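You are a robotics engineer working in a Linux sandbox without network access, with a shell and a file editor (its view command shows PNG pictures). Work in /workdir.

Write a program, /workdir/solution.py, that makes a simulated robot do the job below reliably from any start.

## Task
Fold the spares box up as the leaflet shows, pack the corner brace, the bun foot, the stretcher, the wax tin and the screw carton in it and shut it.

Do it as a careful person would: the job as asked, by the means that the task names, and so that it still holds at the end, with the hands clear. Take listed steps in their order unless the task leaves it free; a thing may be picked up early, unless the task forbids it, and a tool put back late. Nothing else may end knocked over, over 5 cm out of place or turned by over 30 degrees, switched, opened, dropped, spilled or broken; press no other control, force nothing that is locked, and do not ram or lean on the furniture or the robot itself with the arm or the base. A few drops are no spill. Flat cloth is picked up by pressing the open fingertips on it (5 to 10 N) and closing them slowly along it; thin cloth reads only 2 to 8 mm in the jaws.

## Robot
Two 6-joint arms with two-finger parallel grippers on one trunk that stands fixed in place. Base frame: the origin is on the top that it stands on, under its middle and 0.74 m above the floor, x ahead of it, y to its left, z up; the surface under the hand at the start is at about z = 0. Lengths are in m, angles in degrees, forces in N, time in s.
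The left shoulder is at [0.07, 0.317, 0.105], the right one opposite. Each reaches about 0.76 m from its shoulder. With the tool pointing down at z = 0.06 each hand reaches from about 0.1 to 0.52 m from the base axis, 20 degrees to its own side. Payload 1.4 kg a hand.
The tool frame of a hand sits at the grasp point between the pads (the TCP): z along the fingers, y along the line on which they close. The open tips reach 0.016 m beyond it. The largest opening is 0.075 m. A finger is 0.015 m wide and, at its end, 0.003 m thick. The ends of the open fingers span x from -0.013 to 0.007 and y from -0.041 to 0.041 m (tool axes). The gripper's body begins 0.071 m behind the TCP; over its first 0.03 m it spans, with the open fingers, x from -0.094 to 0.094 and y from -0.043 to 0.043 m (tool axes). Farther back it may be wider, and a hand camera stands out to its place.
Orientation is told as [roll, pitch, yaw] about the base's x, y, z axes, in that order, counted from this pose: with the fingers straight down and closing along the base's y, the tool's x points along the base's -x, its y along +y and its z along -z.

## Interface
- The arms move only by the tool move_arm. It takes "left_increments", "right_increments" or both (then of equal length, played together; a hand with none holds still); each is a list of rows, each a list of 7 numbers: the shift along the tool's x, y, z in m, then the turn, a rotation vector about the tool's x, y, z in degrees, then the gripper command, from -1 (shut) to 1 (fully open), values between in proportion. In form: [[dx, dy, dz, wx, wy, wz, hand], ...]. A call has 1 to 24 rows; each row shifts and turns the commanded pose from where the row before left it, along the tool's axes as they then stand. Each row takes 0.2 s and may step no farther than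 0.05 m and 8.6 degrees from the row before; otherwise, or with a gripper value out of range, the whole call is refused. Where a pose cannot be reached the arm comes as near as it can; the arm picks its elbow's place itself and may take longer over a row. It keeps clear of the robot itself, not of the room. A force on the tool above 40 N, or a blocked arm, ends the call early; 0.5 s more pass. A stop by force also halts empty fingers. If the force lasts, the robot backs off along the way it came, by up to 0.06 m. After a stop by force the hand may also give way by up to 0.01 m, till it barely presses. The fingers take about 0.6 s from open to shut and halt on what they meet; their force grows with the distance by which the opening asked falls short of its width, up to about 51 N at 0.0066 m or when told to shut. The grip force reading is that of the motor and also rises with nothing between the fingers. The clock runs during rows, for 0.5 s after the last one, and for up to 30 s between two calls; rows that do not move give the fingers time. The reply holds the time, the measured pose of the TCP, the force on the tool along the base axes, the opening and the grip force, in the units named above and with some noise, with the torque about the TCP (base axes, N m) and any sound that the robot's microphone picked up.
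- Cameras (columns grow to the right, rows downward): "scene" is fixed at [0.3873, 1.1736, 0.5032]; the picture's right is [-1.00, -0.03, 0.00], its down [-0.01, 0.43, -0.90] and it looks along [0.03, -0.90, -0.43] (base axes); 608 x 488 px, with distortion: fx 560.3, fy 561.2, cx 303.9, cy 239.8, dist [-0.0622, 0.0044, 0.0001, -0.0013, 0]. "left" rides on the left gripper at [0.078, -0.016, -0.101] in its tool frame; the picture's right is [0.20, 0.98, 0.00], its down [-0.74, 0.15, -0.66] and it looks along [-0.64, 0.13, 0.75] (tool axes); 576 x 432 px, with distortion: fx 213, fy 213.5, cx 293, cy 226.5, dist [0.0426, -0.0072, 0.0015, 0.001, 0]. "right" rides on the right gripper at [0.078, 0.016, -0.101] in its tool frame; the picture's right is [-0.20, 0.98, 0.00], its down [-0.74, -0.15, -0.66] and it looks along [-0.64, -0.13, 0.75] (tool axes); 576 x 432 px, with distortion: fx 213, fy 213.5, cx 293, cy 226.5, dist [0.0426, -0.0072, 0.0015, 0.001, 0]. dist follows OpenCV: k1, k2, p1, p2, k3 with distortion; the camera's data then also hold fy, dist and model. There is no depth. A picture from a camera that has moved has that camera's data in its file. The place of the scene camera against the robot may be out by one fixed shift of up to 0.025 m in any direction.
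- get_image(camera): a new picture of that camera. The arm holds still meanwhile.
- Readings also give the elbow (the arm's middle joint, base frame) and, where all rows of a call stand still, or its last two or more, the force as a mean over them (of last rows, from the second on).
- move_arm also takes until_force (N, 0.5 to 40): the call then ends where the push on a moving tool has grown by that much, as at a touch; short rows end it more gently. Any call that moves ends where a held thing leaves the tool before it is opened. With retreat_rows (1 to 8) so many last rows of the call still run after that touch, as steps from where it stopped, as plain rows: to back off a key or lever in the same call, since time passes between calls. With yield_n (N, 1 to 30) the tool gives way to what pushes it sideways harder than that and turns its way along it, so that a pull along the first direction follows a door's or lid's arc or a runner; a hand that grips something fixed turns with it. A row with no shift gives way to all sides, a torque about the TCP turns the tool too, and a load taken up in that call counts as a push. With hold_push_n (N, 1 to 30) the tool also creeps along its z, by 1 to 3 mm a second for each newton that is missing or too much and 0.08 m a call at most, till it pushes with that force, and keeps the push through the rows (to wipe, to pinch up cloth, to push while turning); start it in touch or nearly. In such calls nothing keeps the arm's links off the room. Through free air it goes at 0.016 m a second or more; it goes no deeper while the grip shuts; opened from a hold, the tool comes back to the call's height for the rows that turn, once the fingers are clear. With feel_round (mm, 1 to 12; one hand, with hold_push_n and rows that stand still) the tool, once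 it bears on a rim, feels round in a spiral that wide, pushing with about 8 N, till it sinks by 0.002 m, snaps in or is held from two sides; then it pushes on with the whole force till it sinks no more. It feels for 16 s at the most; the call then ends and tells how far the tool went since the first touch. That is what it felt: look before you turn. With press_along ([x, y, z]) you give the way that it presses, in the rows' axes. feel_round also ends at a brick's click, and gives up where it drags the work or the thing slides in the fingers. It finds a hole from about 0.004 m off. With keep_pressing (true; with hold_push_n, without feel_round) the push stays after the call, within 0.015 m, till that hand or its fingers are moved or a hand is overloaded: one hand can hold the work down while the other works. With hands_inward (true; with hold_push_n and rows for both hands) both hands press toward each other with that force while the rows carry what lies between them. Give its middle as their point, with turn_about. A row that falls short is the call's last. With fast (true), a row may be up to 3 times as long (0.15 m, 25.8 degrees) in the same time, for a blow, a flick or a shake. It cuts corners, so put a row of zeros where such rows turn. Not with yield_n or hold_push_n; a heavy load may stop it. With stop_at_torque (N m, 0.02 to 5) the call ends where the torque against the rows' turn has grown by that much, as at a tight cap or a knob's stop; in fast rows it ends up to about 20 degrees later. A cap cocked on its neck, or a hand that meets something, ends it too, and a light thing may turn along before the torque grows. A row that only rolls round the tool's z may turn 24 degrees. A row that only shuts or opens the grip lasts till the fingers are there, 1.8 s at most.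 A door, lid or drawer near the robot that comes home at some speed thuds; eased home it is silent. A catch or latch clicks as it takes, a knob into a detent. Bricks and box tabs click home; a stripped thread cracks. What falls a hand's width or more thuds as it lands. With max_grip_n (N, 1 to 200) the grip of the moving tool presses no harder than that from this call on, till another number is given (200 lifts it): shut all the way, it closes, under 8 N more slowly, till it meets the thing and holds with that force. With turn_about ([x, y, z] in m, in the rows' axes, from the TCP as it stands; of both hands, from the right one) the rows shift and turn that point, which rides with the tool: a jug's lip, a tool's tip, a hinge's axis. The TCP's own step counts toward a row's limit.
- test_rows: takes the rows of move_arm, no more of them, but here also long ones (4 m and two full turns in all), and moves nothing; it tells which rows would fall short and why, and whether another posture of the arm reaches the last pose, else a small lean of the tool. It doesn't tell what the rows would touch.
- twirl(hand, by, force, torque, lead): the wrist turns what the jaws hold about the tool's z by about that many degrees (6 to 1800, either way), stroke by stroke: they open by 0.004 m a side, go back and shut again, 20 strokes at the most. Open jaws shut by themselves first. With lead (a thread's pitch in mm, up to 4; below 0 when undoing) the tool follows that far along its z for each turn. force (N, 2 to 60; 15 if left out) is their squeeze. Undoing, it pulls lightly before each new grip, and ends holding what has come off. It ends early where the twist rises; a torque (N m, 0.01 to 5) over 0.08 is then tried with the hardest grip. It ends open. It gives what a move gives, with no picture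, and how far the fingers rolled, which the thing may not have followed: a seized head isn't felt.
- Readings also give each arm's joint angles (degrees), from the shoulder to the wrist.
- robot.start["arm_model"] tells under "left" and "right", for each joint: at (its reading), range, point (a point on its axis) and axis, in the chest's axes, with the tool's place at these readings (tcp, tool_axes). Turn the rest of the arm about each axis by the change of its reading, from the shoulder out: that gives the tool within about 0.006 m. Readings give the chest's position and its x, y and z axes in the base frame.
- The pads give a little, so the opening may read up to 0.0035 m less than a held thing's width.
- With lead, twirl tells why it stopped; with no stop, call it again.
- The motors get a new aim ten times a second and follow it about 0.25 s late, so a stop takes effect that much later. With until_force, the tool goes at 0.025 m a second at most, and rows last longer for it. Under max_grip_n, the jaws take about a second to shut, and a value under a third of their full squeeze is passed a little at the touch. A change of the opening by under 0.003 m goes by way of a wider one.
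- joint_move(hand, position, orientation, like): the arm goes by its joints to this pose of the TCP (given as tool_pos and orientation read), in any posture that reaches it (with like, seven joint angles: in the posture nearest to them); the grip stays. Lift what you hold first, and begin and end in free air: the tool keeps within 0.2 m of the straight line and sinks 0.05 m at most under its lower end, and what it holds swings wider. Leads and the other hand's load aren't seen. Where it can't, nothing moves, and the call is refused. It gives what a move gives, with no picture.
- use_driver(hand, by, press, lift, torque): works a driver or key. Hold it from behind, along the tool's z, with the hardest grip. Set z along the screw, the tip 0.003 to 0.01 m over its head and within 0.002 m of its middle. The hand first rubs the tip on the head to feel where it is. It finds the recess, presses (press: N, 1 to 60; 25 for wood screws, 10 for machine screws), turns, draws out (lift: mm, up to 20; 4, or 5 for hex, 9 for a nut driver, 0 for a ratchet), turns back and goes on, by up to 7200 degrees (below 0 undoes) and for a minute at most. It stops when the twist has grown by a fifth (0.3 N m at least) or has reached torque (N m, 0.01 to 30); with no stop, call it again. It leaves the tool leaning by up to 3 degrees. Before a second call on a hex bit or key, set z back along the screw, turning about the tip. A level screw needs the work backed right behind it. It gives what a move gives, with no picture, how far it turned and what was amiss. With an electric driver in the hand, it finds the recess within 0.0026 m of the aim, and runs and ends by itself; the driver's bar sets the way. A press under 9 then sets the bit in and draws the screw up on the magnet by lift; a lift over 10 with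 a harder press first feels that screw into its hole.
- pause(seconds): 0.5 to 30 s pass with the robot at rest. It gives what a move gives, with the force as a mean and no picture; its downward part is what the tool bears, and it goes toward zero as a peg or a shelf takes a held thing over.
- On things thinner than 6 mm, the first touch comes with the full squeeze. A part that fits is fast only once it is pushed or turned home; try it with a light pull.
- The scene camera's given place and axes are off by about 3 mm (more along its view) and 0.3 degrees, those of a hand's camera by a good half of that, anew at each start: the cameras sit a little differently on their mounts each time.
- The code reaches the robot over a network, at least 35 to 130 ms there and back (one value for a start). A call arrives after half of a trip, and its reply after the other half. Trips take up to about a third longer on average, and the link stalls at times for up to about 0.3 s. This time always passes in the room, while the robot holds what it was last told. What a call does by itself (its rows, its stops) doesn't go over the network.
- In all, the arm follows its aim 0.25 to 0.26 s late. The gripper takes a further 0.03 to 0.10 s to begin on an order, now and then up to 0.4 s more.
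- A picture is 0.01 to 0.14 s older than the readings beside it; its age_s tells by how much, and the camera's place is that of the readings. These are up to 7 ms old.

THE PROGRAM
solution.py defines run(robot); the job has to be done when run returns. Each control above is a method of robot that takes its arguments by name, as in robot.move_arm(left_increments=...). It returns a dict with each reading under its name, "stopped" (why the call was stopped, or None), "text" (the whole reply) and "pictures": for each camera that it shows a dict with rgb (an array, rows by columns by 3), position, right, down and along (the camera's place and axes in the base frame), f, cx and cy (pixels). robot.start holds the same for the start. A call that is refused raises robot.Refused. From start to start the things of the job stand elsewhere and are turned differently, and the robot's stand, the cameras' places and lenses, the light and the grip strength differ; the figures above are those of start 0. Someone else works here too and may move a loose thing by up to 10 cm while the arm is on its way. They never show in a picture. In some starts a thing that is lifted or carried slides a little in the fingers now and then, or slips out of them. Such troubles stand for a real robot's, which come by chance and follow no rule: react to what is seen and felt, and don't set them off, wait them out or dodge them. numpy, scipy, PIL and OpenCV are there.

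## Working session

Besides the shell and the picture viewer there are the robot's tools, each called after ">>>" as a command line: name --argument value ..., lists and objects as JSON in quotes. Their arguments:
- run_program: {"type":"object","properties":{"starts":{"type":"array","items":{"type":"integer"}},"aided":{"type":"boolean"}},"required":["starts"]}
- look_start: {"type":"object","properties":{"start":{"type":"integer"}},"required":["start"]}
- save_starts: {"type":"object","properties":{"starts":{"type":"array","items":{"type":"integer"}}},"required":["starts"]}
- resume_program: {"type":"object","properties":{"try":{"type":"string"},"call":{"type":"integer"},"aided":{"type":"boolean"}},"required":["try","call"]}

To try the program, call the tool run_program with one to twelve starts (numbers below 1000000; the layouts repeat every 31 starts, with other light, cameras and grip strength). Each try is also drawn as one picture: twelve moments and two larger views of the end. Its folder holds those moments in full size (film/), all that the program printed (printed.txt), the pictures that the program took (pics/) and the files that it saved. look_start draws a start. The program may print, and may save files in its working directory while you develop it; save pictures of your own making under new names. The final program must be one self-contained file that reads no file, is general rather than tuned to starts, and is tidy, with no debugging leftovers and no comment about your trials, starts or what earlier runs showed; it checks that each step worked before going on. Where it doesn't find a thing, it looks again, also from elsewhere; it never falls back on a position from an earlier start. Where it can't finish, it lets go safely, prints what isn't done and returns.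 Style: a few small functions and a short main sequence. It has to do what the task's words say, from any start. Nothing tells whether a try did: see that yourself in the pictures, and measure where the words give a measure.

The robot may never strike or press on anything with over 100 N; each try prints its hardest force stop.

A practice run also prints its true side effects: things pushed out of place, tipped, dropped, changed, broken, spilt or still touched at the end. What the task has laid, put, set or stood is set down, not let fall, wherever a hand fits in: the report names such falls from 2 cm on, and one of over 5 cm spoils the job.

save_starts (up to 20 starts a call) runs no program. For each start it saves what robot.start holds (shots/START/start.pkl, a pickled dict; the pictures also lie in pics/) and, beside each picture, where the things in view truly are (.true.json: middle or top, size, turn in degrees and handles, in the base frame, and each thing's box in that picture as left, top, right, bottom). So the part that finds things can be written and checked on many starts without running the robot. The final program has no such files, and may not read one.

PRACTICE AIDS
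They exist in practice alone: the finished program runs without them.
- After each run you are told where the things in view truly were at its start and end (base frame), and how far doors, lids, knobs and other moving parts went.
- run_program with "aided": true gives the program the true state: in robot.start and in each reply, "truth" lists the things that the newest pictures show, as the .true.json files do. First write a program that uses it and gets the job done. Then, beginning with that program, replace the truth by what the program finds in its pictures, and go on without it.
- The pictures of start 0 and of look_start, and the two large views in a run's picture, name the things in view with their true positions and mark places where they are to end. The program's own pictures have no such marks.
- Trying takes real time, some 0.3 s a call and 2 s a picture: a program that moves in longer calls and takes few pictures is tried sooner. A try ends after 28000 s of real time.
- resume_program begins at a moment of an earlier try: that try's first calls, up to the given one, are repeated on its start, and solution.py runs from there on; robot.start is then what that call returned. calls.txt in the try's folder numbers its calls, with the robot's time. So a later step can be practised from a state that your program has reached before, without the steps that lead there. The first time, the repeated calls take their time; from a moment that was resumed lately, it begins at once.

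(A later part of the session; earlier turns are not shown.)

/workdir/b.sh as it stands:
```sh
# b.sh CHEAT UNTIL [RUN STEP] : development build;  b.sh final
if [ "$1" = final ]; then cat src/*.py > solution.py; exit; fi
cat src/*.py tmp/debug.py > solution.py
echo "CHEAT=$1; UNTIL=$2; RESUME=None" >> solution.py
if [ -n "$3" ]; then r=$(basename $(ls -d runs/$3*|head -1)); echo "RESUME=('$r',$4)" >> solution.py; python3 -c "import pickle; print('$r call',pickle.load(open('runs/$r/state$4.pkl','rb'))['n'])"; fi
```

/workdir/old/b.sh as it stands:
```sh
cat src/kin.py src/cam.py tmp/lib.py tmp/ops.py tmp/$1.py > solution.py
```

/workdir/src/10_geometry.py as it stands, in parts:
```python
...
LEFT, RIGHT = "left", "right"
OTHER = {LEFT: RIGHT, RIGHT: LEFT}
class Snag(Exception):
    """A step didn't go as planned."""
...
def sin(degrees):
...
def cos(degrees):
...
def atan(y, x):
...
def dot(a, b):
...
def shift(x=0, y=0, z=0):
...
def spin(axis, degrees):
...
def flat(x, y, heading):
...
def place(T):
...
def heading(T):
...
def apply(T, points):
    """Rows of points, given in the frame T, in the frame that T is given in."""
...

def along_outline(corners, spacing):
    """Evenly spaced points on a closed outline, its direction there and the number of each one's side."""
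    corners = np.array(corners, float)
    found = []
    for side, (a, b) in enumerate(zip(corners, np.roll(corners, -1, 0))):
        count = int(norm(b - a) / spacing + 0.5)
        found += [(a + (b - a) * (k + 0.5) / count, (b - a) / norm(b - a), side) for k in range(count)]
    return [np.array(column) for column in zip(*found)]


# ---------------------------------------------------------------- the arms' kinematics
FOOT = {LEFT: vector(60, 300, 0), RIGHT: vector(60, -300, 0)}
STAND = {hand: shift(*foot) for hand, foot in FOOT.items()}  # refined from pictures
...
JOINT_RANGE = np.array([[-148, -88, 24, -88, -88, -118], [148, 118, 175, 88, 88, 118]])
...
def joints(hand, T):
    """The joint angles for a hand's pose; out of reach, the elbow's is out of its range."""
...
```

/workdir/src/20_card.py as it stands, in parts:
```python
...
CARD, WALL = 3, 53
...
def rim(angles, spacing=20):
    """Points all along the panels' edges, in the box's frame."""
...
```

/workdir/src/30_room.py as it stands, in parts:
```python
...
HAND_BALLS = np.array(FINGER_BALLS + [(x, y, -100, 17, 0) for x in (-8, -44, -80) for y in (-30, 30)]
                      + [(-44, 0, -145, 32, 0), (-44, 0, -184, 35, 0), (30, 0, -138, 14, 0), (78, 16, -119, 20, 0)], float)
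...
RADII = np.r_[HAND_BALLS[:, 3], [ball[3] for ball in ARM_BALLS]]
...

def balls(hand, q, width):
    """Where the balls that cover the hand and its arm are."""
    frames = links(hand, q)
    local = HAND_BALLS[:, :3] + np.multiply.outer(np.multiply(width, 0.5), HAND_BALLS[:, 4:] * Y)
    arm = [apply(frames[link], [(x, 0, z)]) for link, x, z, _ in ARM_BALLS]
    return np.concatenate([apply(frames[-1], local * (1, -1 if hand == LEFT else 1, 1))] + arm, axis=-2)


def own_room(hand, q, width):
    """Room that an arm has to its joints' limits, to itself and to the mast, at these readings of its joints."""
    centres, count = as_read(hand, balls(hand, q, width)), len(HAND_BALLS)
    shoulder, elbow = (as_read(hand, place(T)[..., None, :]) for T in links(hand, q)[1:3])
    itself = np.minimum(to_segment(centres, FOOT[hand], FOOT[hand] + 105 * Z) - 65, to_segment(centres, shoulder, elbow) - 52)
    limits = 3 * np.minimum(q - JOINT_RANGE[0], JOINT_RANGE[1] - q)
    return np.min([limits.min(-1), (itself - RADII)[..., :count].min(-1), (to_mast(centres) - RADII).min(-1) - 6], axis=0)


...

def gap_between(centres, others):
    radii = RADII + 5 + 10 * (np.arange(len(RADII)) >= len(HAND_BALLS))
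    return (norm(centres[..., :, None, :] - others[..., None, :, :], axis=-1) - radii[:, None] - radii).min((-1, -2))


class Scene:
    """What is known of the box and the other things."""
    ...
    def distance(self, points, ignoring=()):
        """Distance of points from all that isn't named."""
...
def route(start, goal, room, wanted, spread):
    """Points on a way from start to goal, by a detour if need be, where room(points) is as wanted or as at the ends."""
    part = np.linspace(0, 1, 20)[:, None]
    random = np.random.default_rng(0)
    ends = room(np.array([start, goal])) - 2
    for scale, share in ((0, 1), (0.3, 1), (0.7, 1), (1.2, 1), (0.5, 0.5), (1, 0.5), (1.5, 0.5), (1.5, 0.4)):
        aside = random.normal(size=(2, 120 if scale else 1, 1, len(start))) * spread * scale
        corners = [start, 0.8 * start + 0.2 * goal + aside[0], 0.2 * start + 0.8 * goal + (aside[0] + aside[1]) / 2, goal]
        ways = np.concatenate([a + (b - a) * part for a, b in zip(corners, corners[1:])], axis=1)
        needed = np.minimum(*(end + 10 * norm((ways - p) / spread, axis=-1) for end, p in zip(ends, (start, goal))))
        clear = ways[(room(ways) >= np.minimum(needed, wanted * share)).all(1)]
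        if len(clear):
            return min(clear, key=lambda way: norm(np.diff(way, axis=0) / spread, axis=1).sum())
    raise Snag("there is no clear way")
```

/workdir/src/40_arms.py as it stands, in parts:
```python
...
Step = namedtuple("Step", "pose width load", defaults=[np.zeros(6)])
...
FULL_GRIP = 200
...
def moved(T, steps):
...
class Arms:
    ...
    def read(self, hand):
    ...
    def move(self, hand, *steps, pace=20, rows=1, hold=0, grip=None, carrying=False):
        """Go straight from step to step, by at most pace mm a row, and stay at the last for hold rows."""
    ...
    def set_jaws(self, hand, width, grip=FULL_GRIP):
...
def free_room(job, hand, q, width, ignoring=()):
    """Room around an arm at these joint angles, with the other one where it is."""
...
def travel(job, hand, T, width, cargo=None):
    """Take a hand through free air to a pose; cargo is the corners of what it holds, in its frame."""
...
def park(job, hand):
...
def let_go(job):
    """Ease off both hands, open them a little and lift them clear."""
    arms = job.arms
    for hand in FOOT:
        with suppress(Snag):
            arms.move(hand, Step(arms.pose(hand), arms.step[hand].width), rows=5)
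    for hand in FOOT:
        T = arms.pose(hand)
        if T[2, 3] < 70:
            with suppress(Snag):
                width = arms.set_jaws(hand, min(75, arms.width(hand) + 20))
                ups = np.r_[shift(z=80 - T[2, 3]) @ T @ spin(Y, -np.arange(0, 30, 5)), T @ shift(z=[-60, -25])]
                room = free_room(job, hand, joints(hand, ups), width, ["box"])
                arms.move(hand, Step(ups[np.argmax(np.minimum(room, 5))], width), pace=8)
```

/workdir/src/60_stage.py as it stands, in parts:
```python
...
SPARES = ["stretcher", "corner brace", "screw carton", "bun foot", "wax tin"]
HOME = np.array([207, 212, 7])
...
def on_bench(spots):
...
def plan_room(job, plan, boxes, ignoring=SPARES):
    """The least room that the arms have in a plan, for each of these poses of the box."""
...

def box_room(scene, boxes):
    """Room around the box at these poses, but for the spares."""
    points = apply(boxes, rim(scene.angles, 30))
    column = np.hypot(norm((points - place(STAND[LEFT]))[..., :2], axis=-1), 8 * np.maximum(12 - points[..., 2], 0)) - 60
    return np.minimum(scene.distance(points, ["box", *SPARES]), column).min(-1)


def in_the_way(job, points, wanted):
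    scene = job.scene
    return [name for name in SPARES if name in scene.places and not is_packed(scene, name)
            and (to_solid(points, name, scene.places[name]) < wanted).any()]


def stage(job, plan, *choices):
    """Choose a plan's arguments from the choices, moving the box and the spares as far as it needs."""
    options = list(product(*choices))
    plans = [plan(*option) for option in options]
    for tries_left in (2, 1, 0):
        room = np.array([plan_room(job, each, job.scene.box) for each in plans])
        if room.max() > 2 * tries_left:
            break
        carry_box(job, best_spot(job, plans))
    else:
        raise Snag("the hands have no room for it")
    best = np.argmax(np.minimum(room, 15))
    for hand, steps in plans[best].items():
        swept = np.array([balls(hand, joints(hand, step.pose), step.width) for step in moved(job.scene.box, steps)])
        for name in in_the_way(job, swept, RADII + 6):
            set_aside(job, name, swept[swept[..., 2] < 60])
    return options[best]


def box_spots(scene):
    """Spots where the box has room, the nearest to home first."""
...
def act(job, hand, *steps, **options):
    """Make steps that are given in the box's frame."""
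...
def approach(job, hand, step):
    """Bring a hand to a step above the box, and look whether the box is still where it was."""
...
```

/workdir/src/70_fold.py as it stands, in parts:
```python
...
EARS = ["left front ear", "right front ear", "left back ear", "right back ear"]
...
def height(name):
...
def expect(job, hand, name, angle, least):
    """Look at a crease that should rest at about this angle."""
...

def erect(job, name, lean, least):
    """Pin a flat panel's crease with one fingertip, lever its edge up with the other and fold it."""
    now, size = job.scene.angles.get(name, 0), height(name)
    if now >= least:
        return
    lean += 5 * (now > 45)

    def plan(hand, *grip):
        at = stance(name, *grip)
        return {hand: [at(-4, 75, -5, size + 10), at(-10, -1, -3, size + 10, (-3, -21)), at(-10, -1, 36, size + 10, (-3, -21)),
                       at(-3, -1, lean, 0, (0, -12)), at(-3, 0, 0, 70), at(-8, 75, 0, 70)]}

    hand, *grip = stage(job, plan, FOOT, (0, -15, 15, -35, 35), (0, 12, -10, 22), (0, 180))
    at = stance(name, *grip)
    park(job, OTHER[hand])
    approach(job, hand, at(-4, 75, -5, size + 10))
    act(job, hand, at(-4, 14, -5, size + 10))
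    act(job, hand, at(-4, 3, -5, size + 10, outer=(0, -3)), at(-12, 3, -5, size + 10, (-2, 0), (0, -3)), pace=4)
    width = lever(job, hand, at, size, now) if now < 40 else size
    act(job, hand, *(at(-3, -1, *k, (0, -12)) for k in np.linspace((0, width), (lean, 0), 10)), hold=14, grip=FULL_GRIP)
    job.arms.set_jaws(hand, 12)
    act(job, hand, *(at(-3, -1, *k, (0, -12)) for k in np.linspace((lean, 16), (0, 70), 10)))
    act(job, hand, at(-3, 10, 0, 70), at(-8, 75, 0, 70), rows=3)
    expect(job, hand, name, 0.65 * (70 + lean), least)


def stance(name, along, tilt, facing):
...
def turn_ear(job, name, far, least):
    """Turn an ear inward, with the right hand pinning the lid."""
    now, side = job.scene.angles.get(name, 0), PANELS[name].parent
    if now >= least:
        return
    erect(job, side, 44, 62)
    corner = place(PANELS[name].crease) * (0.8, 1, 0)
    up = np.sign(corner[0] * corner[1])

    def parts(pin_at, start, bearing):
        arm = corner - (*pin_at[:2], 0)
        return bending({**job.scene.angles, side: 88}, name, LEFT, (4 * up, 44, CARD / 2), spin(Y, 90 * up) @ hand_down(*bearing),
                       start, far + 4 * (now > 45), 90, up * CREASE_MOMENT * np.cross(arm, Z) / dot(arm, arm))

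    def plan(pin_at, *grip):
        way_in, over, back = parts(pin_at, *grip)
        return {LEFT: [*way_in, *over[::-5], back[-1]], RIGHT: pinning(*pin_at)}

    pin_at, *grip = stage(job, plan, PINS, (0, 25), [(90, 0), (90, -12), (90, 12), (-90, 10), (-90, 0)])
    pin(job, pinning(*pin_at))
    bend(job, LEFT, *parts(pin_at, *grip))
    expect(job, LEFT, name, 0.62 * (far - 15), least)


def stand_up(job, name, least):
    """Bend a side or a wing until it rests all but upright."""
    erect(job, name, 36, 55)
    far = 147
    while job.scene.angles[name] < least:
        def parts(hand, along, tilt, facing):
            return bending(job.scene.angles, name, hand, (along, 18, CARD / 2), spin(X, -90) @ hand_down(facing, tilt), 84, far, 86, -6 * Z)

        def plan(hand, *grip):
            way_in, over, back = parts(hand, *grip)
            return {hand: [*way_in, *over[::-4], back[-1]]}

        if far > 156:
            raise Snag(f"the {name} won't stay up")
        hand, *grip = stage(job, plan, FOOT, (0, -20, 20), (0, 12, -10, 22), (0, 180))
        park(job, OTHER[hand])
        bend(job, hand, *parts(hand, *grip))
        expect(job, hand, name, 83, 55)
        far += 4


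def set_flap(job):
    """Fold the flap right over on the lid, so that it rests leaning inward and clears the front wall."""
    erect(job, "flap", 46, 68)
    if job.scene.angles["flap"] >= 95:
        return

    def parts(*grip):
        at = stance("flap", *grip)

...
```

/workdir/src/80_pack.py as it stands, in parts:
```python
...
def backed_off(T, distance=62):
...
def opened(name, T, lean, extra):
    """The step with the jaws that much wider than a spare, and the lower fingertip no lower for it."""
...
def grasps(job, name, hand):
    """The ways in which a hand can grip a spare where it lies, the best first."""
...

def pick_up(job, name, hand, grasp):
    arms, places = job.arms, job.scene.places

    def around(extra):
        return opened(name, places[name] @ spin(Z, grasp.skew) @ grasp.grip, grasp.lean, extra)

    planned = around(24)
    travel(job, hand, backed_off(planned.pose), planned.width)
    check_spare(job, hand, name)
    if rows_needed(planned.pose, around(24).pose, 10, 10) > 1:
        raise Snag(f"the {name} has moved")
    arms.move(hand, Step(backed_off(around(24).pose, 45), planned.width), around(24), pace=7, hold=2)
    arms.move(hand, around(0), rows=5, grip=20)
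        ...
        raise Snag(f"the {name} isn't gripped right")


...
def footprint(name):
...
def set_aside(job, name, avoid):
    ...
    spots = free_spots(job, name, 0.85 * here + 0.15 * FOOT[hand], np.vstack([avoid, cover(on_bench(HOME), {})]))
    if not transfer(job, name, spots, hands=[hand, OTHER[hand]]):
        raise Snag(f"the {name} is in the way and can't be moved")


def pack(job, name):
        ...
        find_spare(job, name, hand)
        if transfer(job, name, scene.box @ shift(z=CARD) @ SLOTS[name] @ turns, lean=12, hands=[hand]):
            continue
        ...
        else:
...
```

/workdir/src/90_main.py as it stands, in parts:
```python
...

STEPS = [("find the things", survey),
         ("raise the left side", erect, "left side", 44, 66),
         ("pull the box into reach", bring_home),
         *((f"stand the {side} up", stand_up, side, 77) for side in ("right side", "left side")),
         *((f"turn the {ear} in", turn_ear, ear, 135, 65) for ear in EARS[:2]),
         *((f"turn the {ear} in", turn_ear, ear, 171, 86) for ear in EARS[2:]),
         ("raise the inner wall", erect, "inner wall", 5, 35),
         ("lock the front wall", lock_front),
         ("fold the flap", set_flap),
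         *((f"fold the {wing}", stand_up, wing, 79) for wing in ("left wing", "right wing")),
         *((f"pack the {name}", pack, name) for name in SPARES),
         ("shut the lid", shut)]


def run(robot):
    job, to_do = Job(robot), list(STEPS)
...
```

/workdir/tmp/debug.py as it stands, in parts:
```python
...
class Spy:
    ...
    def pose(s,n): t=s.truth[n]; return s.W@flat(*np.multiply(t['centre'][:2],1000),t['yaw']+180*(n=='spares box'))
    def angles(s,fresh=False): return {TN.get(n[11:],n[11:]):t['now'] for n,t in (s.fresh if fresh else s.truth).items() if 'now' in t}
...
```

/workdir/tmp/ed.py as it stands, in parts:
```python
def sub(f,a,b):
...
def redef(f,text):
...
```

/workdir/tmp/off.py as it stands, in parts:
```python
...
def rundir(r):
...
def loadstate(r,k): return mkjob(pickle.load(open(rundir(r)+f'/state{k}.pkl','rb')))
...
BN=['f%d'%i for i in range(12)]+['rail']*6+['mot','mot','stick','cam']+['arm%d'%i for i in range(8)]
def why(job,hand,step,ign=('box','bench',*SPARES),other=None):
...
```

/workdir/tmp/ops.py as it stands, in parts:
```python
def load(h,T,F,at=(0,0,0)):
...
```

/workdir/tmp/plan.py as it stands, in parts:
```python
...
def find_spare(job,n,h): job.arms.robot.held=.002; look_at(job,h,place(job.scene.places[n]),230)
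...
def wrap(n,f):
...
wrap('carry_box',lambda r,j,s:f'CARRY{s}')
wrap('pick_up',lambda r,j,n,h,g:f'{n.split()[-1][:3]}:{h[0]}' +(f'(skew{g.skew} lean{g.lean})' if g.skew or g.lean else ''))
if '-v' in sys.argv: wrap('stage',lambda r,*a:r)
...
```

```bash
cd /workdir && cat > tmp/e.py <<'EOF'
exec(open('/workdir/tmp/ed.py').read())
import re
f='src/70_fold.py'; s=open(f).read()
for n in ('stand_up','set_flap'): s=re.sub(r'^def '+n+r'\b.*?\n\n\n','',s,flags=re.S|re.M)
s=s.replace('def erect(','def fold_up('); open(f,'w').write(s)
redef('70_fold','''
def fold_up(job, name, far, least):
    """Raise a flat panel and push it over to the far angle, with one fingertip holding the box down."""
    now, size = job.scene.angles.get(name, 0), height(name)
    if now >= least:
        return
    far += 5 * (now > least - 8)

    def plan(hand, *grip):
        at = stance(name, *grip)
        steps = [at(-4, 75, -5, size + 10), *(at(-10, -1, lean, size + 10, (-3, -21)) for lean in (-3, 36)),
                 *(pushing(at, angle) for angle in np.linspace(50, far, 5)), pushing(at, 40, 0, 70)]
        return {hand: steps} if clear_of_walls({**job.scene.angles, name: 0}, steps) else None

    hand, *grip = stage(job, plan, FOOT, (0, -15, 15, -35, 35), (0, 12, -10, 22), (0, 180))
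    at = stance(name, *grip)
    park(job, OTHER[hand])
    if now < 45:
        lever(job, hand, at, size, now)
    else:
        approach(job, hand, pushing(at, 40, 0, 70))
    act(job, hand, pushing(at, 40, 0, 10), pace=8)
    if far > 100:
        act(job, hand, pushing(at, 50, 0.2), pushing(at, 50), rows=4)
        act(job, hand, *(pushing(at, angle) for angle in np.linspace(50, far, 20)), hold=15)
        act(job, hand, *(pushing(at, angle, 0.6) for angle in np.linspace(far, 50, 14)), pushing(at, 50, 0.2))
    act(job, hand, pushing(at, 40, 0, 10), pushing(at, 40, 0, 70), rows=3)
    expect(job, hand, name, 0.62 * (far - 15), least)


def pushing(at, angle, effort=1, lift=0):
    """A step with the inner fingertip on the box and the outer one pushing a panel to an angle."""
    y, z = 49 + 29 * cos(angle) + 2 * sin(angle), 2 + 29 * sin(angle) - 2 * cos(angle)
    press, push = effort * np.interp(angle, (140, 178), (16, 8)), effort ** 4 * np.interp(angle, (80, 100, 170), (0, 8, 17))
    return at(-49, lift - 1, atan(z, y), np.hypot(y, z), (0.5 * push * sin(angle), -press), (-push * sin(angle), push * cos(angle)))


def lever(job, hand, at, size, angle):
    """Pin a panel's crease with one fingertip and rock its edge up with the other, until the jaws can pinch it upright."""
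    y, span = -10, size + 10
    approach(job, hand, at(-4, 75, -5, span))
    act(job, hand, at(-4, 14, -5, span))
    act(job, hand, at(-4, 3, -5, span, outer=(0, -3)), at(-12, 3, -5, span, (-2, 0), (0, -3)), pace=4)
    for press in (19, 17, 14, 12, 12, 12, 12)[int(max(angle, 0) / 9):]:
        act(job, hand, at(y, -1, -4, span, (0, -press), (0, -2)), rows=3)
        act(job, hand, at(y, -1, -4, span, (-3, -press), (0, -2), squeeze=16), rows=4, hold=2, grip=20)
        width = job.arms.width(hand)
        if press < 17 and width < size - 12:
            break
        act(job, hand, *(at(y, -1, lean, width, (-3, -press - 2), (0, 2), squeeze=14) for lean in np.linspace(3, 36, 6)), hold=11)
        y, span = -3, size + 1
        act(job, hand, *(at(y, -1, lean, span + 7, (0, -10)) for lean in (36, *np.linspace(36, -4, 8))), *[at(y, -1, -4, span, (0, -8), (0, -2))] * 3)
    act(job, hand, *(at(-3, -1, *key, (0, -12)) for key in np.linspace((0, width), (8, 0), 10)), hold=10, grip=FULL_GRIP)
    job.arms.set_jaws(hand, 12)
    act(job, hand, at(-3, -1, 8, 45, (0, -8)), at(-10, 10, 10, 55), rows=5)
''')
redef('60_stage','''
def box_room(scene, boxes):
    """Room around the box at these poses, but for the spares."""
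    points = apply(boxes, rim(scene.angles, 30))
    column = np.hypot(norm((points - place(STAND[LEFT]))[..., :2], axis=-1), 8 * np.maximum(12 - points[..., 2], 0)) - 60
    return np.minimum(scene.distance(points, ["box", *SPARES]), column).min(-1)


def clear_of_walls(angles, steps):
    """Whether a hand keeps off the panels that stand at these angles."""
    edges = rim(angles, 8)
    centres = np.array([apply(step.pose, hand_balls(step.width)) for step in steps])
    return (norm(centres[..., None, :] - edges[edges[:, 2] > 15], axis=-1) > HAND_BALLS[:, 3:4] + CARD).all()
''')
sub('30_room','''def balls(hand, q, width):''','''def hand_balls(width):
    return HAND_BALLS[:, :3] + np.multiply.outer(np.multiply(width, 0.5), HAND_BALLS[:, 4:] * Y)


def balls(hand, q, width):''')
sub('30_room','''    local = HAND_BALLS[:, :3] + np.multiply.outer(np.multiply(width, 0.5), HAND_BALLS[:, 4:] * Y)
''','')
sub('30_room','apply(frames[-1], local *','apply(frames[-1], hand_balls(width) *')
sub('30_room','limits = 3 * np.minimum(q - JOINT_RANGE[0], JOINT_RANGE[1] - q)','limits = 3 * np.minimum((q - JOINT_RANGE[0]) * (1, 1, 0.4, 1, 1, 1), JOINT_RANGE[1] - q)')
sub('30_room','((0, 1), (0.3, 1), (0.7, 1), (1.2, 1), (0.5, 0.5), (1, 0.5), (1.5, 0.5), (1.5, 0.4))','((0, 1), (0.3, 1), (0.6, 1), (0.4, 0.7), (0.7, 0.7), (0.5, 0.5), (1, 0.5), (1.5, 0.5), (1.2, 0.4))')
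sub('60_stage','''    options = list(product(*choices))
''','''    options = [option for option in product(*choices) if plan(*option)]
''')
sub('70_fold','erect(job, side, 44, 62)','fold_up(job, side, 152, 70)')
s=open('src/90_main.py').read()
s=s[:s.index('STEPS = ')]+'''STEPS = [("find the things", survey),
         ("raise the left side", fold_up, "left side", 152, 77),
         ("pull the box into reach", bring_home),
         ("raise the right side", fold_up, "right side", 152, 77),
         *((f"turn the {ear} in", turn_ear, ear, 135, 65) for ear in EARS[:2]),
         *((f"turn the {ear} in", turn_ear, ear, 171, 86) for ear in EARS[2:]),
         ("raise the inner wall", fold_up, "inner wall", 90, 35),
         ("lock the front wall", lock_front),
         ("fold the flap", fold_up, "flap", 180, 94),
         *((f"fold the {wing}", fold_up, wing, 168, 88) for wing in ("left wing", "right wing")),
         *((f"pack the {name}", pack, name) for name in SPARES),
         ("shut the lid", shut)]


'''+s[s.index('def run('):]; open('src/90_main.py','w').write(s)
EOF
python3 tmp/e.py; cat tmp/fake.py | head -40; (OMP_NUM_THREADS=1 python3 tmp/plan.py '[5]' -v & OMP_NUM_THREADS=1 python3 tmp/plan.py '[3]' -v > tmp/o1; wait; cat tmp/o1)
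```

```text
survey=None
# kinematic stand-in for planning tests
import glob,pickle,sys,time
for f in sorted(glob.glob('/workdir/src/*.py')): exec(compile(open(f).read(),f,'exec'))
np.set_printoptions(suppress=True,precision=0,linewidth=200)
LAY=pickle.load(open('/workdir/tmp/layouts.pkl','rb'))
def true_scene(s):
    T=LAY[s]; sc=Scene(); t=T['spares box']; sc.box=flat(*np.multiply(t['centre'][:2],1000),t['yaw']+180)
    for n in [*SOLIDS,'leaflet']:
        if n in T: sc.places[n]=flat(*np.multiply(T[n]['centre'][:2],1000),T[n]['yaw'])
    sc.places['leaflet']=sc.places['leaflet']@shift(0,-96)
    return sc
class Fake:
    def __init__(s,start):
        s.start=pickle.load(open(f'/workdir/shots/{start}/start.pkl','rb')); s.r=dict(s.start,text='',stopped=None); s.T=dict(Arms(s).command); s.rows=0; s.calls=0
    def move_arm(s,**k):
        s.calls+=1
        for h in FOOT:
            for r in k.get(h+'_increments',[]):
                assert norm(r[:3])<.05 and norm(r[3:6])<8.6; s.rows+=1
                s.T[h]=s.T[h]@motion(np.multiply(r[:3],1000),r[3:6]); s.r[h+'_width']=max(s.held,(r[6]+1)*.0375)
            s.r[h+'_tool_pos']=place(s.T[h])/1000; s.r[h+'_orientation']=Rotation.from_matrix((s.T[h]@DOWN)[:3,:3]).as_euler('xyz',degrees=True)
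        return dict(s.r,text='heard: click')
    held=.002
BN=['f%d'%i for i in range(12)]+['rail']*6+['mot','mot','stick','cam']+['arm%d'%i for i in range(8)]
def why(job,hand,step,ign=('box','bench',*SPARES),other=None):
    q=joints(hand,step.pose); out={}
    for tag,qq in(('',q),('ff',q+give(hand,q,step.load))):
        c=balls(hand,qq,step.width); F=links(hand,qq); n=len(HAND_BALLS)
        l=3*np.minimum(qq-JOINT_RANGE[0],JOINT_RANGE[1]-qq); out[f'{tag}j{l.argmin()}']=l.min()
        D={'col':to_segment(c[:n],*apply(STAND[hand],[0*Z,105*Z]))-65-RADII[:n],'up':to_segment(c[:n],place(F[1]),place(F[2]))-52-RADII[:n],'mast':to_mast(as_read(hand,c))-RADII-6}
        if not tag:
            D['env']=job.scene.distance(c,ign)-RADII; D['tab']=c[:,2]-RADII+1000*(np.arange(len(c))<12)
            if other is not None: D['oth']=(norm(c[:,None]-other,axis=-1)-RADII[:,None]-RADII).min(1)-12
        for k,d in D.items(): out[tag+k+':'+BN[d.argmin()]]=d.min()
        if not step.load.any(): break
    return ' '.join(f'{k}={v:.0f}' for k,v in sorted(out.items(),key=lambda kv:kv[1])[:2] if v<20)
5 [161. 206. -11.] |0 |1 ('left', 35, 12, 180) |2 car:l CARRY[203. 214.   6.] |3 ('left', 35, 22, 0) |4 ((30, -245, 125, 25), 25, (-90, 10)) |5 ((30, -245, 125, 25), 0, (90, 0)) |6 ((50, -262, 100, 35), 0, (-90, 10)) |7 ((30, -245, 125, 25), 25, (90, 12)) |8 ('left', 15, 12, 0) |9 ((30, -245, 125, 25),) |10 ('left', -15, -10, 180) |11 ('right', 35, 12, 180) |12 str:l   *** FAIL fold the right wing there is no clear way [221c 442s cpu73]
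3 [155. 151.  -9.] |0 |1 ('left', -35, 12, 180) |2 CARRY[207. 212.   7.] |3 ('left', 35, 22, 0) |4 ((30, -245, 125, 25), 25, (-90, 10)) |5 ((30, -245, 125, 25), 0, (90, 0)) |6 ((50, -262, 100, 35), 0, (-90, 10)) |7 ((30, -245, 125, 25), 25, (90, 0)) |8 foo:l ('left', 15, 12, 0) |9 ((30, -245, 125, 25),) |10 ('left', -15, -10, 180) |11 ('right', 35, 12, 180) |12 bra:l foo:l CARRY[175. 419. -10.] ('left', 0, 12, 0) |13 str:l |14 bra:l(skew12 lean12) |15   *** FAIL pack the screw carton there is no clear way [300c 580s cpu114]
```

```bash
cd /workdir && cat > tmp/e.py <<'EOF'
exec(open('/workdir/tmp/ed.py').read())
sub('70_fold','np.interp(angle, (140, 178), (16, 8))','np.interp(angle, (110, 165), (16, 5))')
EOF
python3 tmp/e.py; cat > tmp/t.py <<'EOF'
exec(open('/workdir/tmp/off.py').read())
job=loadstate('79.5',12)
for name,spot in (('right wing',(219,219,15)),('right wing',HOME),('left wing',HOME),('flap',HOME)):
    job.scene.box=on_bench(spot); far=168; size=height(name); R=[]
    for hand,*grip in product(FOOT,(0,-15,15,-35,35),(0,12,-10,22),(0,180)):
        at=stance(name,*grip)
        steps = [at(-4, 75, -5, size + 10), *(at(-10, -1, lean, size + 10, (-3, -21)) for lean in (-3, 36)),
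                 *(pushing(at, angle) for angle in np.linspace(50, far, 5)), pushing(at, 40, 0, 70)]
        r=[plan_room(job,{hand:[s]},job.scene.box) for s in steps]
        R.append((round(min(r)),hand,grip,[int(x) for x in r],[int(clear_of_walls({**job.scene.angles,name:0},[s])) for s in steps],why(job,hand,moved(job.scene.box,steps)[np.argmin(r)])))
    print(name,spot)
    for x in sorted(R,key=lambda x:-x[0])[:5]: print('  ',*x)
EOF
OMP_NUM_THREADS=1 python3 tmp/t.py
```

```text
right wing (219, 219, 15)
   11 right [-15, 12, 0] [17, 19, 14, 40, 35, 18, 11, 17, 50] [1, 1, 1, 1, 1, 1, 1, 1, 1] 
   8 right [15, 22, 0] [37, 15, 8, 24, 22, 12, 10, 10, 59] [1, 1, 1, 1, 1, 1, 1, 1, 1] 
   7 right [35, 22, 0] [23, 14, 7, 22, 21, 11, 9, 9, 49] [1, 1, 1, 1, 1, 1, 1, 1, 1] 
   4 right [0, 22, 0] [45, 3, 8, 25, 23, 13, 11, 10, 66] [1, 1, 1, 1, 1, 1, 1, 1, 1] ffmast:cam=9
   3 left [-15, -10, 0] [24, 12, 6, 53, 39, 6, 2, 10, 26] [1, 1, 1, 1, 1, 1, 1, 1, 1] j3=18
right wing [207 212   7]
   4 right [0, 22, 0] [12, 12, 4, 13, 18, 8, 6, 6, 59] [1, 1, 1, 1, 1, 1, 1, 1, 1] ffmast:cam=11
   1 left [0, -10, 180] [3, 5, 2, 45, 24, 3, 0, 5, 18] [1, 1, 1, 1, 1, 1, 1, 1, 1] j3=20
   1 left [-15, 0, 180] [5, 3, 3, 49, 30, 4, 1, 8, 21] [1, 1, 0, 1, 0, 0, 1, 1, 1] 
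   0 left [-15, -10, 180] [12, 5, 2, 39, 24, 3, 0, 5, 18] [1, 0, 0, 0, 0, 0, 0, 0, 1] j3=18
   0 left [-35, 0, 180] [19, 0, 4, 47, 30, 4, 1, 8, 24] [1, 1, 0, 0, 0, 0, 0, 0, 1] ffcol:cam=-1 ffup:cam=3
left wing [207 212   7]
   15 right [15, 12, 180] [63, 34, 18, 55, 50, 21, 14, 24, 41] [1, 1, 1, 1, 1, 1, 1, 1, 1] 
   15 right [35, 12, 180] [71, 37, 18, 59, 53, 22, 15, 24, 48] [1, 1, 1, 1, 1, 1, 1, 1, 1] 
   14 right [0, 12, 180] [56, 32, 18, 51, 47, 21, 14, 24, 34] [1, 1, 1, 1, 1, 1, 1, 1, 1] 
   13 left [35, -10, 0] [24, 16, 12, 34, 37, 17, 13, 16, 86] [1, 1, 1, 1, 1, 1, 1, 1, 1] 
   12 left [15, -10, 0] [28, 27, 11, 45, 40, 16, 12, 17, 98] [1, 0, 0, 0, 0, 0, 0, 0, 1] 
flap [207 212   7]
   16 left [35, -10, 180] [34, 29, 17, 44, 40, 22, 15, 23, 48] [1, 1, 1, 1, 1, 1, 1, 1, 1] 
   15 left [0, -10, 180] [29, 17, 17, 42, 39, 22, 15, 23, 44] [1, 1, 1, 1, 1, 1, 1, 1, 1] 
   15 left [15, -10, 180] [32, 25, 17, 44, 39, 22, 15, 23, 46] [1, 1, 1, 1, 1, 1, 1, 1, 1] 
   13 left [15, 0, 180] [54, 41, 15, 60, 49, 19, 12, 21, 71] [1, 1, 1, 1, 1, 1, 1, 1, 1] 
   13 left [35, 0, 180] [46, 31, 15, 43, 31, 19, 12, 21, 62] [1, 1, 1, 1, 1, 1, 1, 1, 1] 
```

```bash
cd /workdir && cat > tmp/e.py <<'EOF'
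exec(open('/workdir/tmp/ed.py').read())
redef('60_stage','''
def best_spot(job, plans):
    """A spot near home where one of the plans has ample room."""
    spots, room = box_spots(job.scene), np.zeros(0)
    while len(room) < len(spots) and room.max(initial=0) < max(15 - len(room) / 30, 5):
        boxes = on_bench(spots[len(room):len(room) + 40])
        room = np.r_[room, np.max([plan_room(job, plan, boxes) for plan in plans], axis=0)]
    if room.max(initial=0) <= 0:
        raise Snag("the box has no place where the hands can get at it")
    return spots[np.argmax(np.minimum(room, 14))]
''')
EOF
python3 tmp/e.py; python3 tmp/lg.py 79.5 547 558 -q; cat > tmp/t.py <<'EOF'
exec(open('/workdir/tmp/off.py').read())
L,_=pickle.load(open(rundir('79.5')+'/log.pkl','rb')); job=loadstate('79.5',15)
for n,st,step,rep,hs in L:
    if n in (553,554):
        s=Step(*step['left']); c=balls('left',joints('left',s.pose),45); d=job.scene.distance(c,['corner brace'])-RADII; print(n,{BN[k]:round(d[k]) for k in np.argsort(d)[:4]}); print(inv(job.scene.box)@s.pose); print(apply(inv(job.scene.box),c)[np.argsort(d)[:4]])
EOF
python3 tmp/t.py
```

```text
547 transfer/pick_up l cmd 101 323 17 is 102 321 20 drot 0 0 0 w 60 60 F 2 2 0 box 220 216 14 q 9 49 71 18 34 -16
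548 transfer/pick_up l cmd 101 323 15 is 104 322 17 drot 0 0 0 w 36 39 F -3 -3 0 box 220 216 14 q 9 49 71 17 34 -16
549 pick_up/set_jaws l cmd 101 323 15 is 102 324 17 drot 0 0 0 w 0 36 F 2 2 0 box 220 216 14 q 9 49 71 17 34 -15
550 transfer/set_down l cmd 100 291 39 is 100 290 35 drot 0 1 0 w 0 36 F 2 2 -1 box 220 216 14 q 6 43 77 20 35 -18
551 set_down/travel l cmd 37 35 87 is 94 169 155 drot -23 2 -18 w 0 36 F 2 2 0 box 220 216 14 q 7 4 109 11 -4 16
552 set_down/travel l cmd 37 35 87 is 36 37 86 drot 0 0 -1 w 0 36 F 1 0 0 box 220 216 14 q 7 -16 138 11 -25 36
553 transfer/set_down l cmd 32 25 30 is 40 38 60 drot -4 -2 2 w 0 36 F -3 -4 17 box 229 230 14 q 5 -11 145 -6 -22 35
554 transfer/set_down l cmd 23 25 18 is 23 25 18 drot 0 0 0 w 0 36 F -1 -2 0 box 238 232 13 q 5 -6 149 -10 -24 35
555 set_down/set_jaws l cmd 23 25 18 is 23 25 19 drot 0 0 0 w 36 36 F -1 0 0 box 238 232 13 q 5 -6 149 -10 -24 35
556 transfer/set_down l cmd 23 25 19 is 23 24 18 drot 0 0 0 w 45 45 F 0 -2 0 box 238 232 13 q 5 -6 149 -10 -24 35
557 transfer/set_down l cmd 15 24 88 is 15 22 86 drot 0 0 0 w 45 45 F 1 0 -1 box 238 232 13 q 6 -16 139 10 -25 36
558 look_at/travel l cmd 41 32 67 is 46 32 74 drot -1 -7 -3 w 0 0 F -1 0 -1 box 238 232 13 q -17 27 84 66 18 42
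553 {'cam': -7, 'f8': 6, 'f7': 8, 'f10': 14}
[[-0.62 -0.    0.79 44.67]
 [ 0.16  0.98  0.13 37.83]
 [-0.77  0.21 -0.6  29.97]
 [ 0.    0.    0.    1.  ]]
[[-97.13  19.73  38.18]
 [ 17.09  61.23  56.97]
 [ 33.56  59.65  49.97]
 [ -2.34  62.17  76.58]]
554 {'cam': 2, 'f10': 5, 'f8': 7, 'f9': 13}
[[-0.62 -0.    0.79 44.67]
 [ 0.16  0.98  0.13 37.83]
 [-0.77  0.21 -0.6  17.97]
 [ 0.    0.    0.    1.  ]]
[[-97.13  19.73  26.18]
 [ -2.34  62.17  64.58]
 [ 17.09  61.23  44.97]
 [ 32.48  57.13  64.24]]
```

```bash
cd /workdir && cat > tmp/e.py <<'EOF'
exec(open('/workdir/tmp/ed.py').read())
redef('80_pack','''
def lifted(T, part=1):
    """Straight up by a wall's height, and a little back so as to stay in reach."""
    return shift(z=part * (WALL + 10)) @ backed_off(T, part * 10)


def transfer(job, name, targets, lean=90, hands=FOOT):
    """Move a spare to the first of the targets that a hand can set it down on; False if there is none."""
    for hand in hands:
        best, most = None, -3
        for grasp in [g for g in grasps(job, name, hand) if abs(g.lean) <= lean][:80]:
            T, opening, _ = opened(name, targets @ grasp.grip, grasp.lean, 9)
            room = np.full(len(T), 8.0)
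            for part in (0, 1, 0.5, 0.25, 0.75):
                if (hopeful := room > most + 1).any():
                    found = free_room(job, hand, joints(hand, lifted(T[hopeful], part)), opening, [name, "bench"])
                    room[hopeful] = np.minimum(room[hopeful], found)
            if room.max() > most + 1:
                best, most = (grasp, targets[np.argmax(room)]), room.max()
            if most > 2:
                break
        if best:
            carry_spare(job, name, hand, *best)
            return True
    return False


def carry_spare(job, name, hand, grasp, target):
    """Pick a spare up and set it down on the target; if that fails with it still in the hand, where it was."""
    arms, places = job.arms, job.scene.places
    take_hold(job, name, hand, grasp)
    origin = places.pop(name) @ spin(Z, grasp.skew)
    try:
        arms.move(hand, Step(backed_off(arms.step[hand].pose, 40), 0), pace=10, carrying=True)
        set_down(job, name, hand, grasp, target)
    except Snag as snag:
        last = arms.pose(hand) @ inv(grasp.grip)
        with suppress(Snag):
            if not isinstance(snag, Slipped) and name not in places:
                set_down(job, name, hand, grasp, origin)
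        places.setdefault(name, flat(*place(last)[:2], heading(last)))
        raise
    find_spare(job, name, hand)


def set_down(job, name, hand, grasp, target):
    arms, T = job.arms, target @ grasp.grip
    travel(job, hand, lifted(T), 0, cargo=apply(inv(grasp.grip), along_outline(footprint(name), 15)[0]))
    arms.move(hand, Step(shift(z=12) @ T, 0), pace=10, carrying=True)
    arms.move(hand, Step(T, 0), pace=4, hold=2, carrying=True)
    job.scene.places[name] = target
    clear = opened(name, T, grasp.lean, 9)
    arms.set_jaws(hand, arms.width(hand))
    arms.move(hand, clear, rows=3, hold=3)
    arms.move(hand, Step(lifted(clear.pose), clear.width), pace=10)
''')
sub('80_pack','def pick_up(','def take_hold(')
sub('debug',"wrap('pick_up'","wrap('take_hold'"); sub('tmp/plan',"wrap('pick_up'","wrap('take_hold'")
sub('40_arms','if T[2, 3] < 70:','if T[2, 3] < 100:'); sub('40_arms','shift(z=80 - T[2, 3]) @ T @ spin(Y, -np.arange(0, 30, 5))','shift(z=115 - T[2, 3]) @ T @ spin(Y, -np.arange(0, 40, 5))')
EOF
python3 tmp/e.py; (OMP_NUM_THREADS=1 python3 tmp/plan.py '[5]' -v & OMP_NUM_THREADS=1 python3 -m cProfile -o tmp/prof tmp/plan.py '[3]' -v > tmp/o1; wait; cat tmp/o1); python3 -c "
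import pstats; pstats.Stats('tmp/prof').sort_stats('cumtime').print_stats(22)" | cut -c1-130 | tail -24
```

```text
5 [161. 206. -11.] |0 |1 ('left', -15, 12, 180) |2 car:l CARRY[203. 214.   6.] |3 ('left', 35, 22, 0) |4 ((30, -245, 125, 25), 25, (-90, 10)) |5 ((30, -245, 125, 25), 0, (90, 0)) |6 ((50, -262, 100, 35), 0, (-90, 10)) |7 ((30, -245, 125, 25), 25, (90, 12)) |8 ('left', 15, 12, 0) |9 ((30, -245, 125, 25),) |10 ('left', 0, -10, 180) |11 ('right', 0, 12, 180) |12 CARRY[218. 209.  12.] ('right', -15, 12, 0) |13 str:l |14 bra:l(skew-24 lean12) |15 car:r car:l |16 foo:l |17 tin:r |18 (-90, 25)  [362c 740s cpu68]
3 [155. 151.  -9.] |0 |1 ('left', -35, 12, 180) |2 CARRY[207. 212.   7.] |3 ('left', 35, 22, 0) |4 ((30, -245, 125, 25), 25, (-90, 10)) |5 ((30, -245, 125, 25), 0, (90, 0)) |6 ((50, -262, 100, 35), 0, (-90, 10)) |7 ((30, -245, 125, 25), 25, (90, 0)) |8 foo:l ('left', 15, 12, 0) |9 ((30, -245, 125, 25),) |10 ('left', 0, -10, 180) |11 ('right', 15, 12, 180) |12 ('right', 0, 22, 0) |13 str:l(skew0 lean12) |14 bra:l |15 car:r car:l |16 foo:l |17 tin:r |18 (90, 50)  [351c 713s cpu69]
    388/1    0.006    0.000   69.911   69.911 {built-in method builtins.exec}
        1    0.001    0.001   69.911   69.911 tmp/plan.py:1(<module>)
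       10    0.001    0.000   31.879    3.188 /workdir/src/70_fold.py:32(fold_up)
      333    0.019    0.000   31.087    0.093 /workdir/src/40_arms.py:122(free_room)
    20/19    0.003    0.000   30.454    1.603 tmp/plan.py:16(w)
       70    0.007    0.000   27.413    0.392 /workdir/src/40_arms.py:132(travel)
       12    0.015    0.001   26.436    2.203 /workdir/src/60_stage.py:67(stage)
        8    0.007    0.001   24.909    3.114 /workdir/src/80_pack.py:46(transfer)
        5    0.003    0.001   22.825    4.565 /workdir/src/80_pack.py:147(pack)
       71    0.018    0.000   21.593    0.304 /workdir/src/30_room.py:105(route)
      155    0.009    0.000   21.523    0.139 /workdir/src/40_arms.py:134(room)
     1092    6.584    0.006   16.851    0.015 /workdir/src/30_room.py:81(gap_between)
        7    0.000    0.000   16.774    2.396 /workdir/src/80_pack.py:67(carry_spare)
     1234    0.172    0.000   15.675    0.013 /workdir/src/20_card.py:55(rim)
      878    0.021    0.000   15.496    0.018 /workdir/src/70_fold.py:39(plan)
      317    0.045    0.000   13.739    0.043 /workdir/src/40_arms.py:106(move)
      878    0.474    0.001   12.726    0.014 /workdir/src/60_stage.py:54(clear_of_walls)
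        7    0.001    0.000   11.950    1.707 /workdir/src/80_pack.py:102(set_down)
     1200    1.568    0.001   11.440    0.010 /workdir/src/30_room.py:92(distance)
    18533    5.506    0.000   10.945    0.001 /workdir/src/10_geometry.py:112(along_outline)
   293612   10.862    0.000   10.862    0.000 {method 'reduce' of 'numpy.ufunc' objects}
```

```bash
cd /workdir && cat > tmp/e.py <<'EOF'
exec(open('/workdir/tmp/ed.py').read())
redef('10_geometry','''
def along_outline(corners, spacing):
    """Evenly spaced points on a closed outline, its direction there and the number of each one's side."""
    sides = np.roll(corners, -1, 0) - corners
    lengths = norm(sides, axis=1)
    counts = (lengths / spacing + 0.5).astype(int)
    side = np.repeat(np.arange(len(corners)), counts)
    part = (np.arange(len(side)) - (np.cumsum(counts) - counts)[side] + 0.5) / counts[side]
    return corners[side] + sides[side] * part[:, None], sides[side] / lengths[side, None], side
''')
redef('30_room','''
def gap_between(centres, others):
    radii = RADII + 5 + 10 * (np.arange(len(RADII)) >= len(HAND_BALLS))
    squares = dot(centres, centres)[..., :, None] + dot(others, others)[..., None, :] - 2 * centres @ np.swapaxes(others, -1, -2)
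    return ((np.sqrt(np.abs(squares)) - radii).min(-1) - radii).min(-1)
''')
sub('80_pack','def transfer(job, name, targets, lean=90, hands=FOOT):','def transfer(job, name, targets, hands, squarely=False):')
sub('80_pack','if abs(g.lean) <= lean]','if not squarely or (abs(g.lean) <= 12 and not g.skew)]')
sub('80_pack','lean=12, hands=[hand])','[hand], squarely=True)'); sub('80_pack','hands=[hand, OTHER[hand]]','[hand, OTHER[hand]]')
sub('60_stage','''    options = [option for option in product(*choices) if plan(*option)]
    plans = [plan(*option) for option in options]
''','''    options, plans = zip(*((option, steps) for option in product(*choices) if (steps := plan(*option))))
''')
EOF
python3 tmp/e.py; OMP_NUM_THREADS=1 python3 tmp/plan.py '[5]' ; sh b.sh 1 19
```

```text
5 [161. 206. -11.] |0 |1 |2 car:l CARRY[203. 214.   6.] |3 |4 |5 |6 |7 |8 |9 |10 |11 |12 CARRY[218. 209.  12.] |13 str:l |14 bra:l |15 car:r car:l |16 foo:l |17 tin:r |18  [362c 740s cpu49]
```

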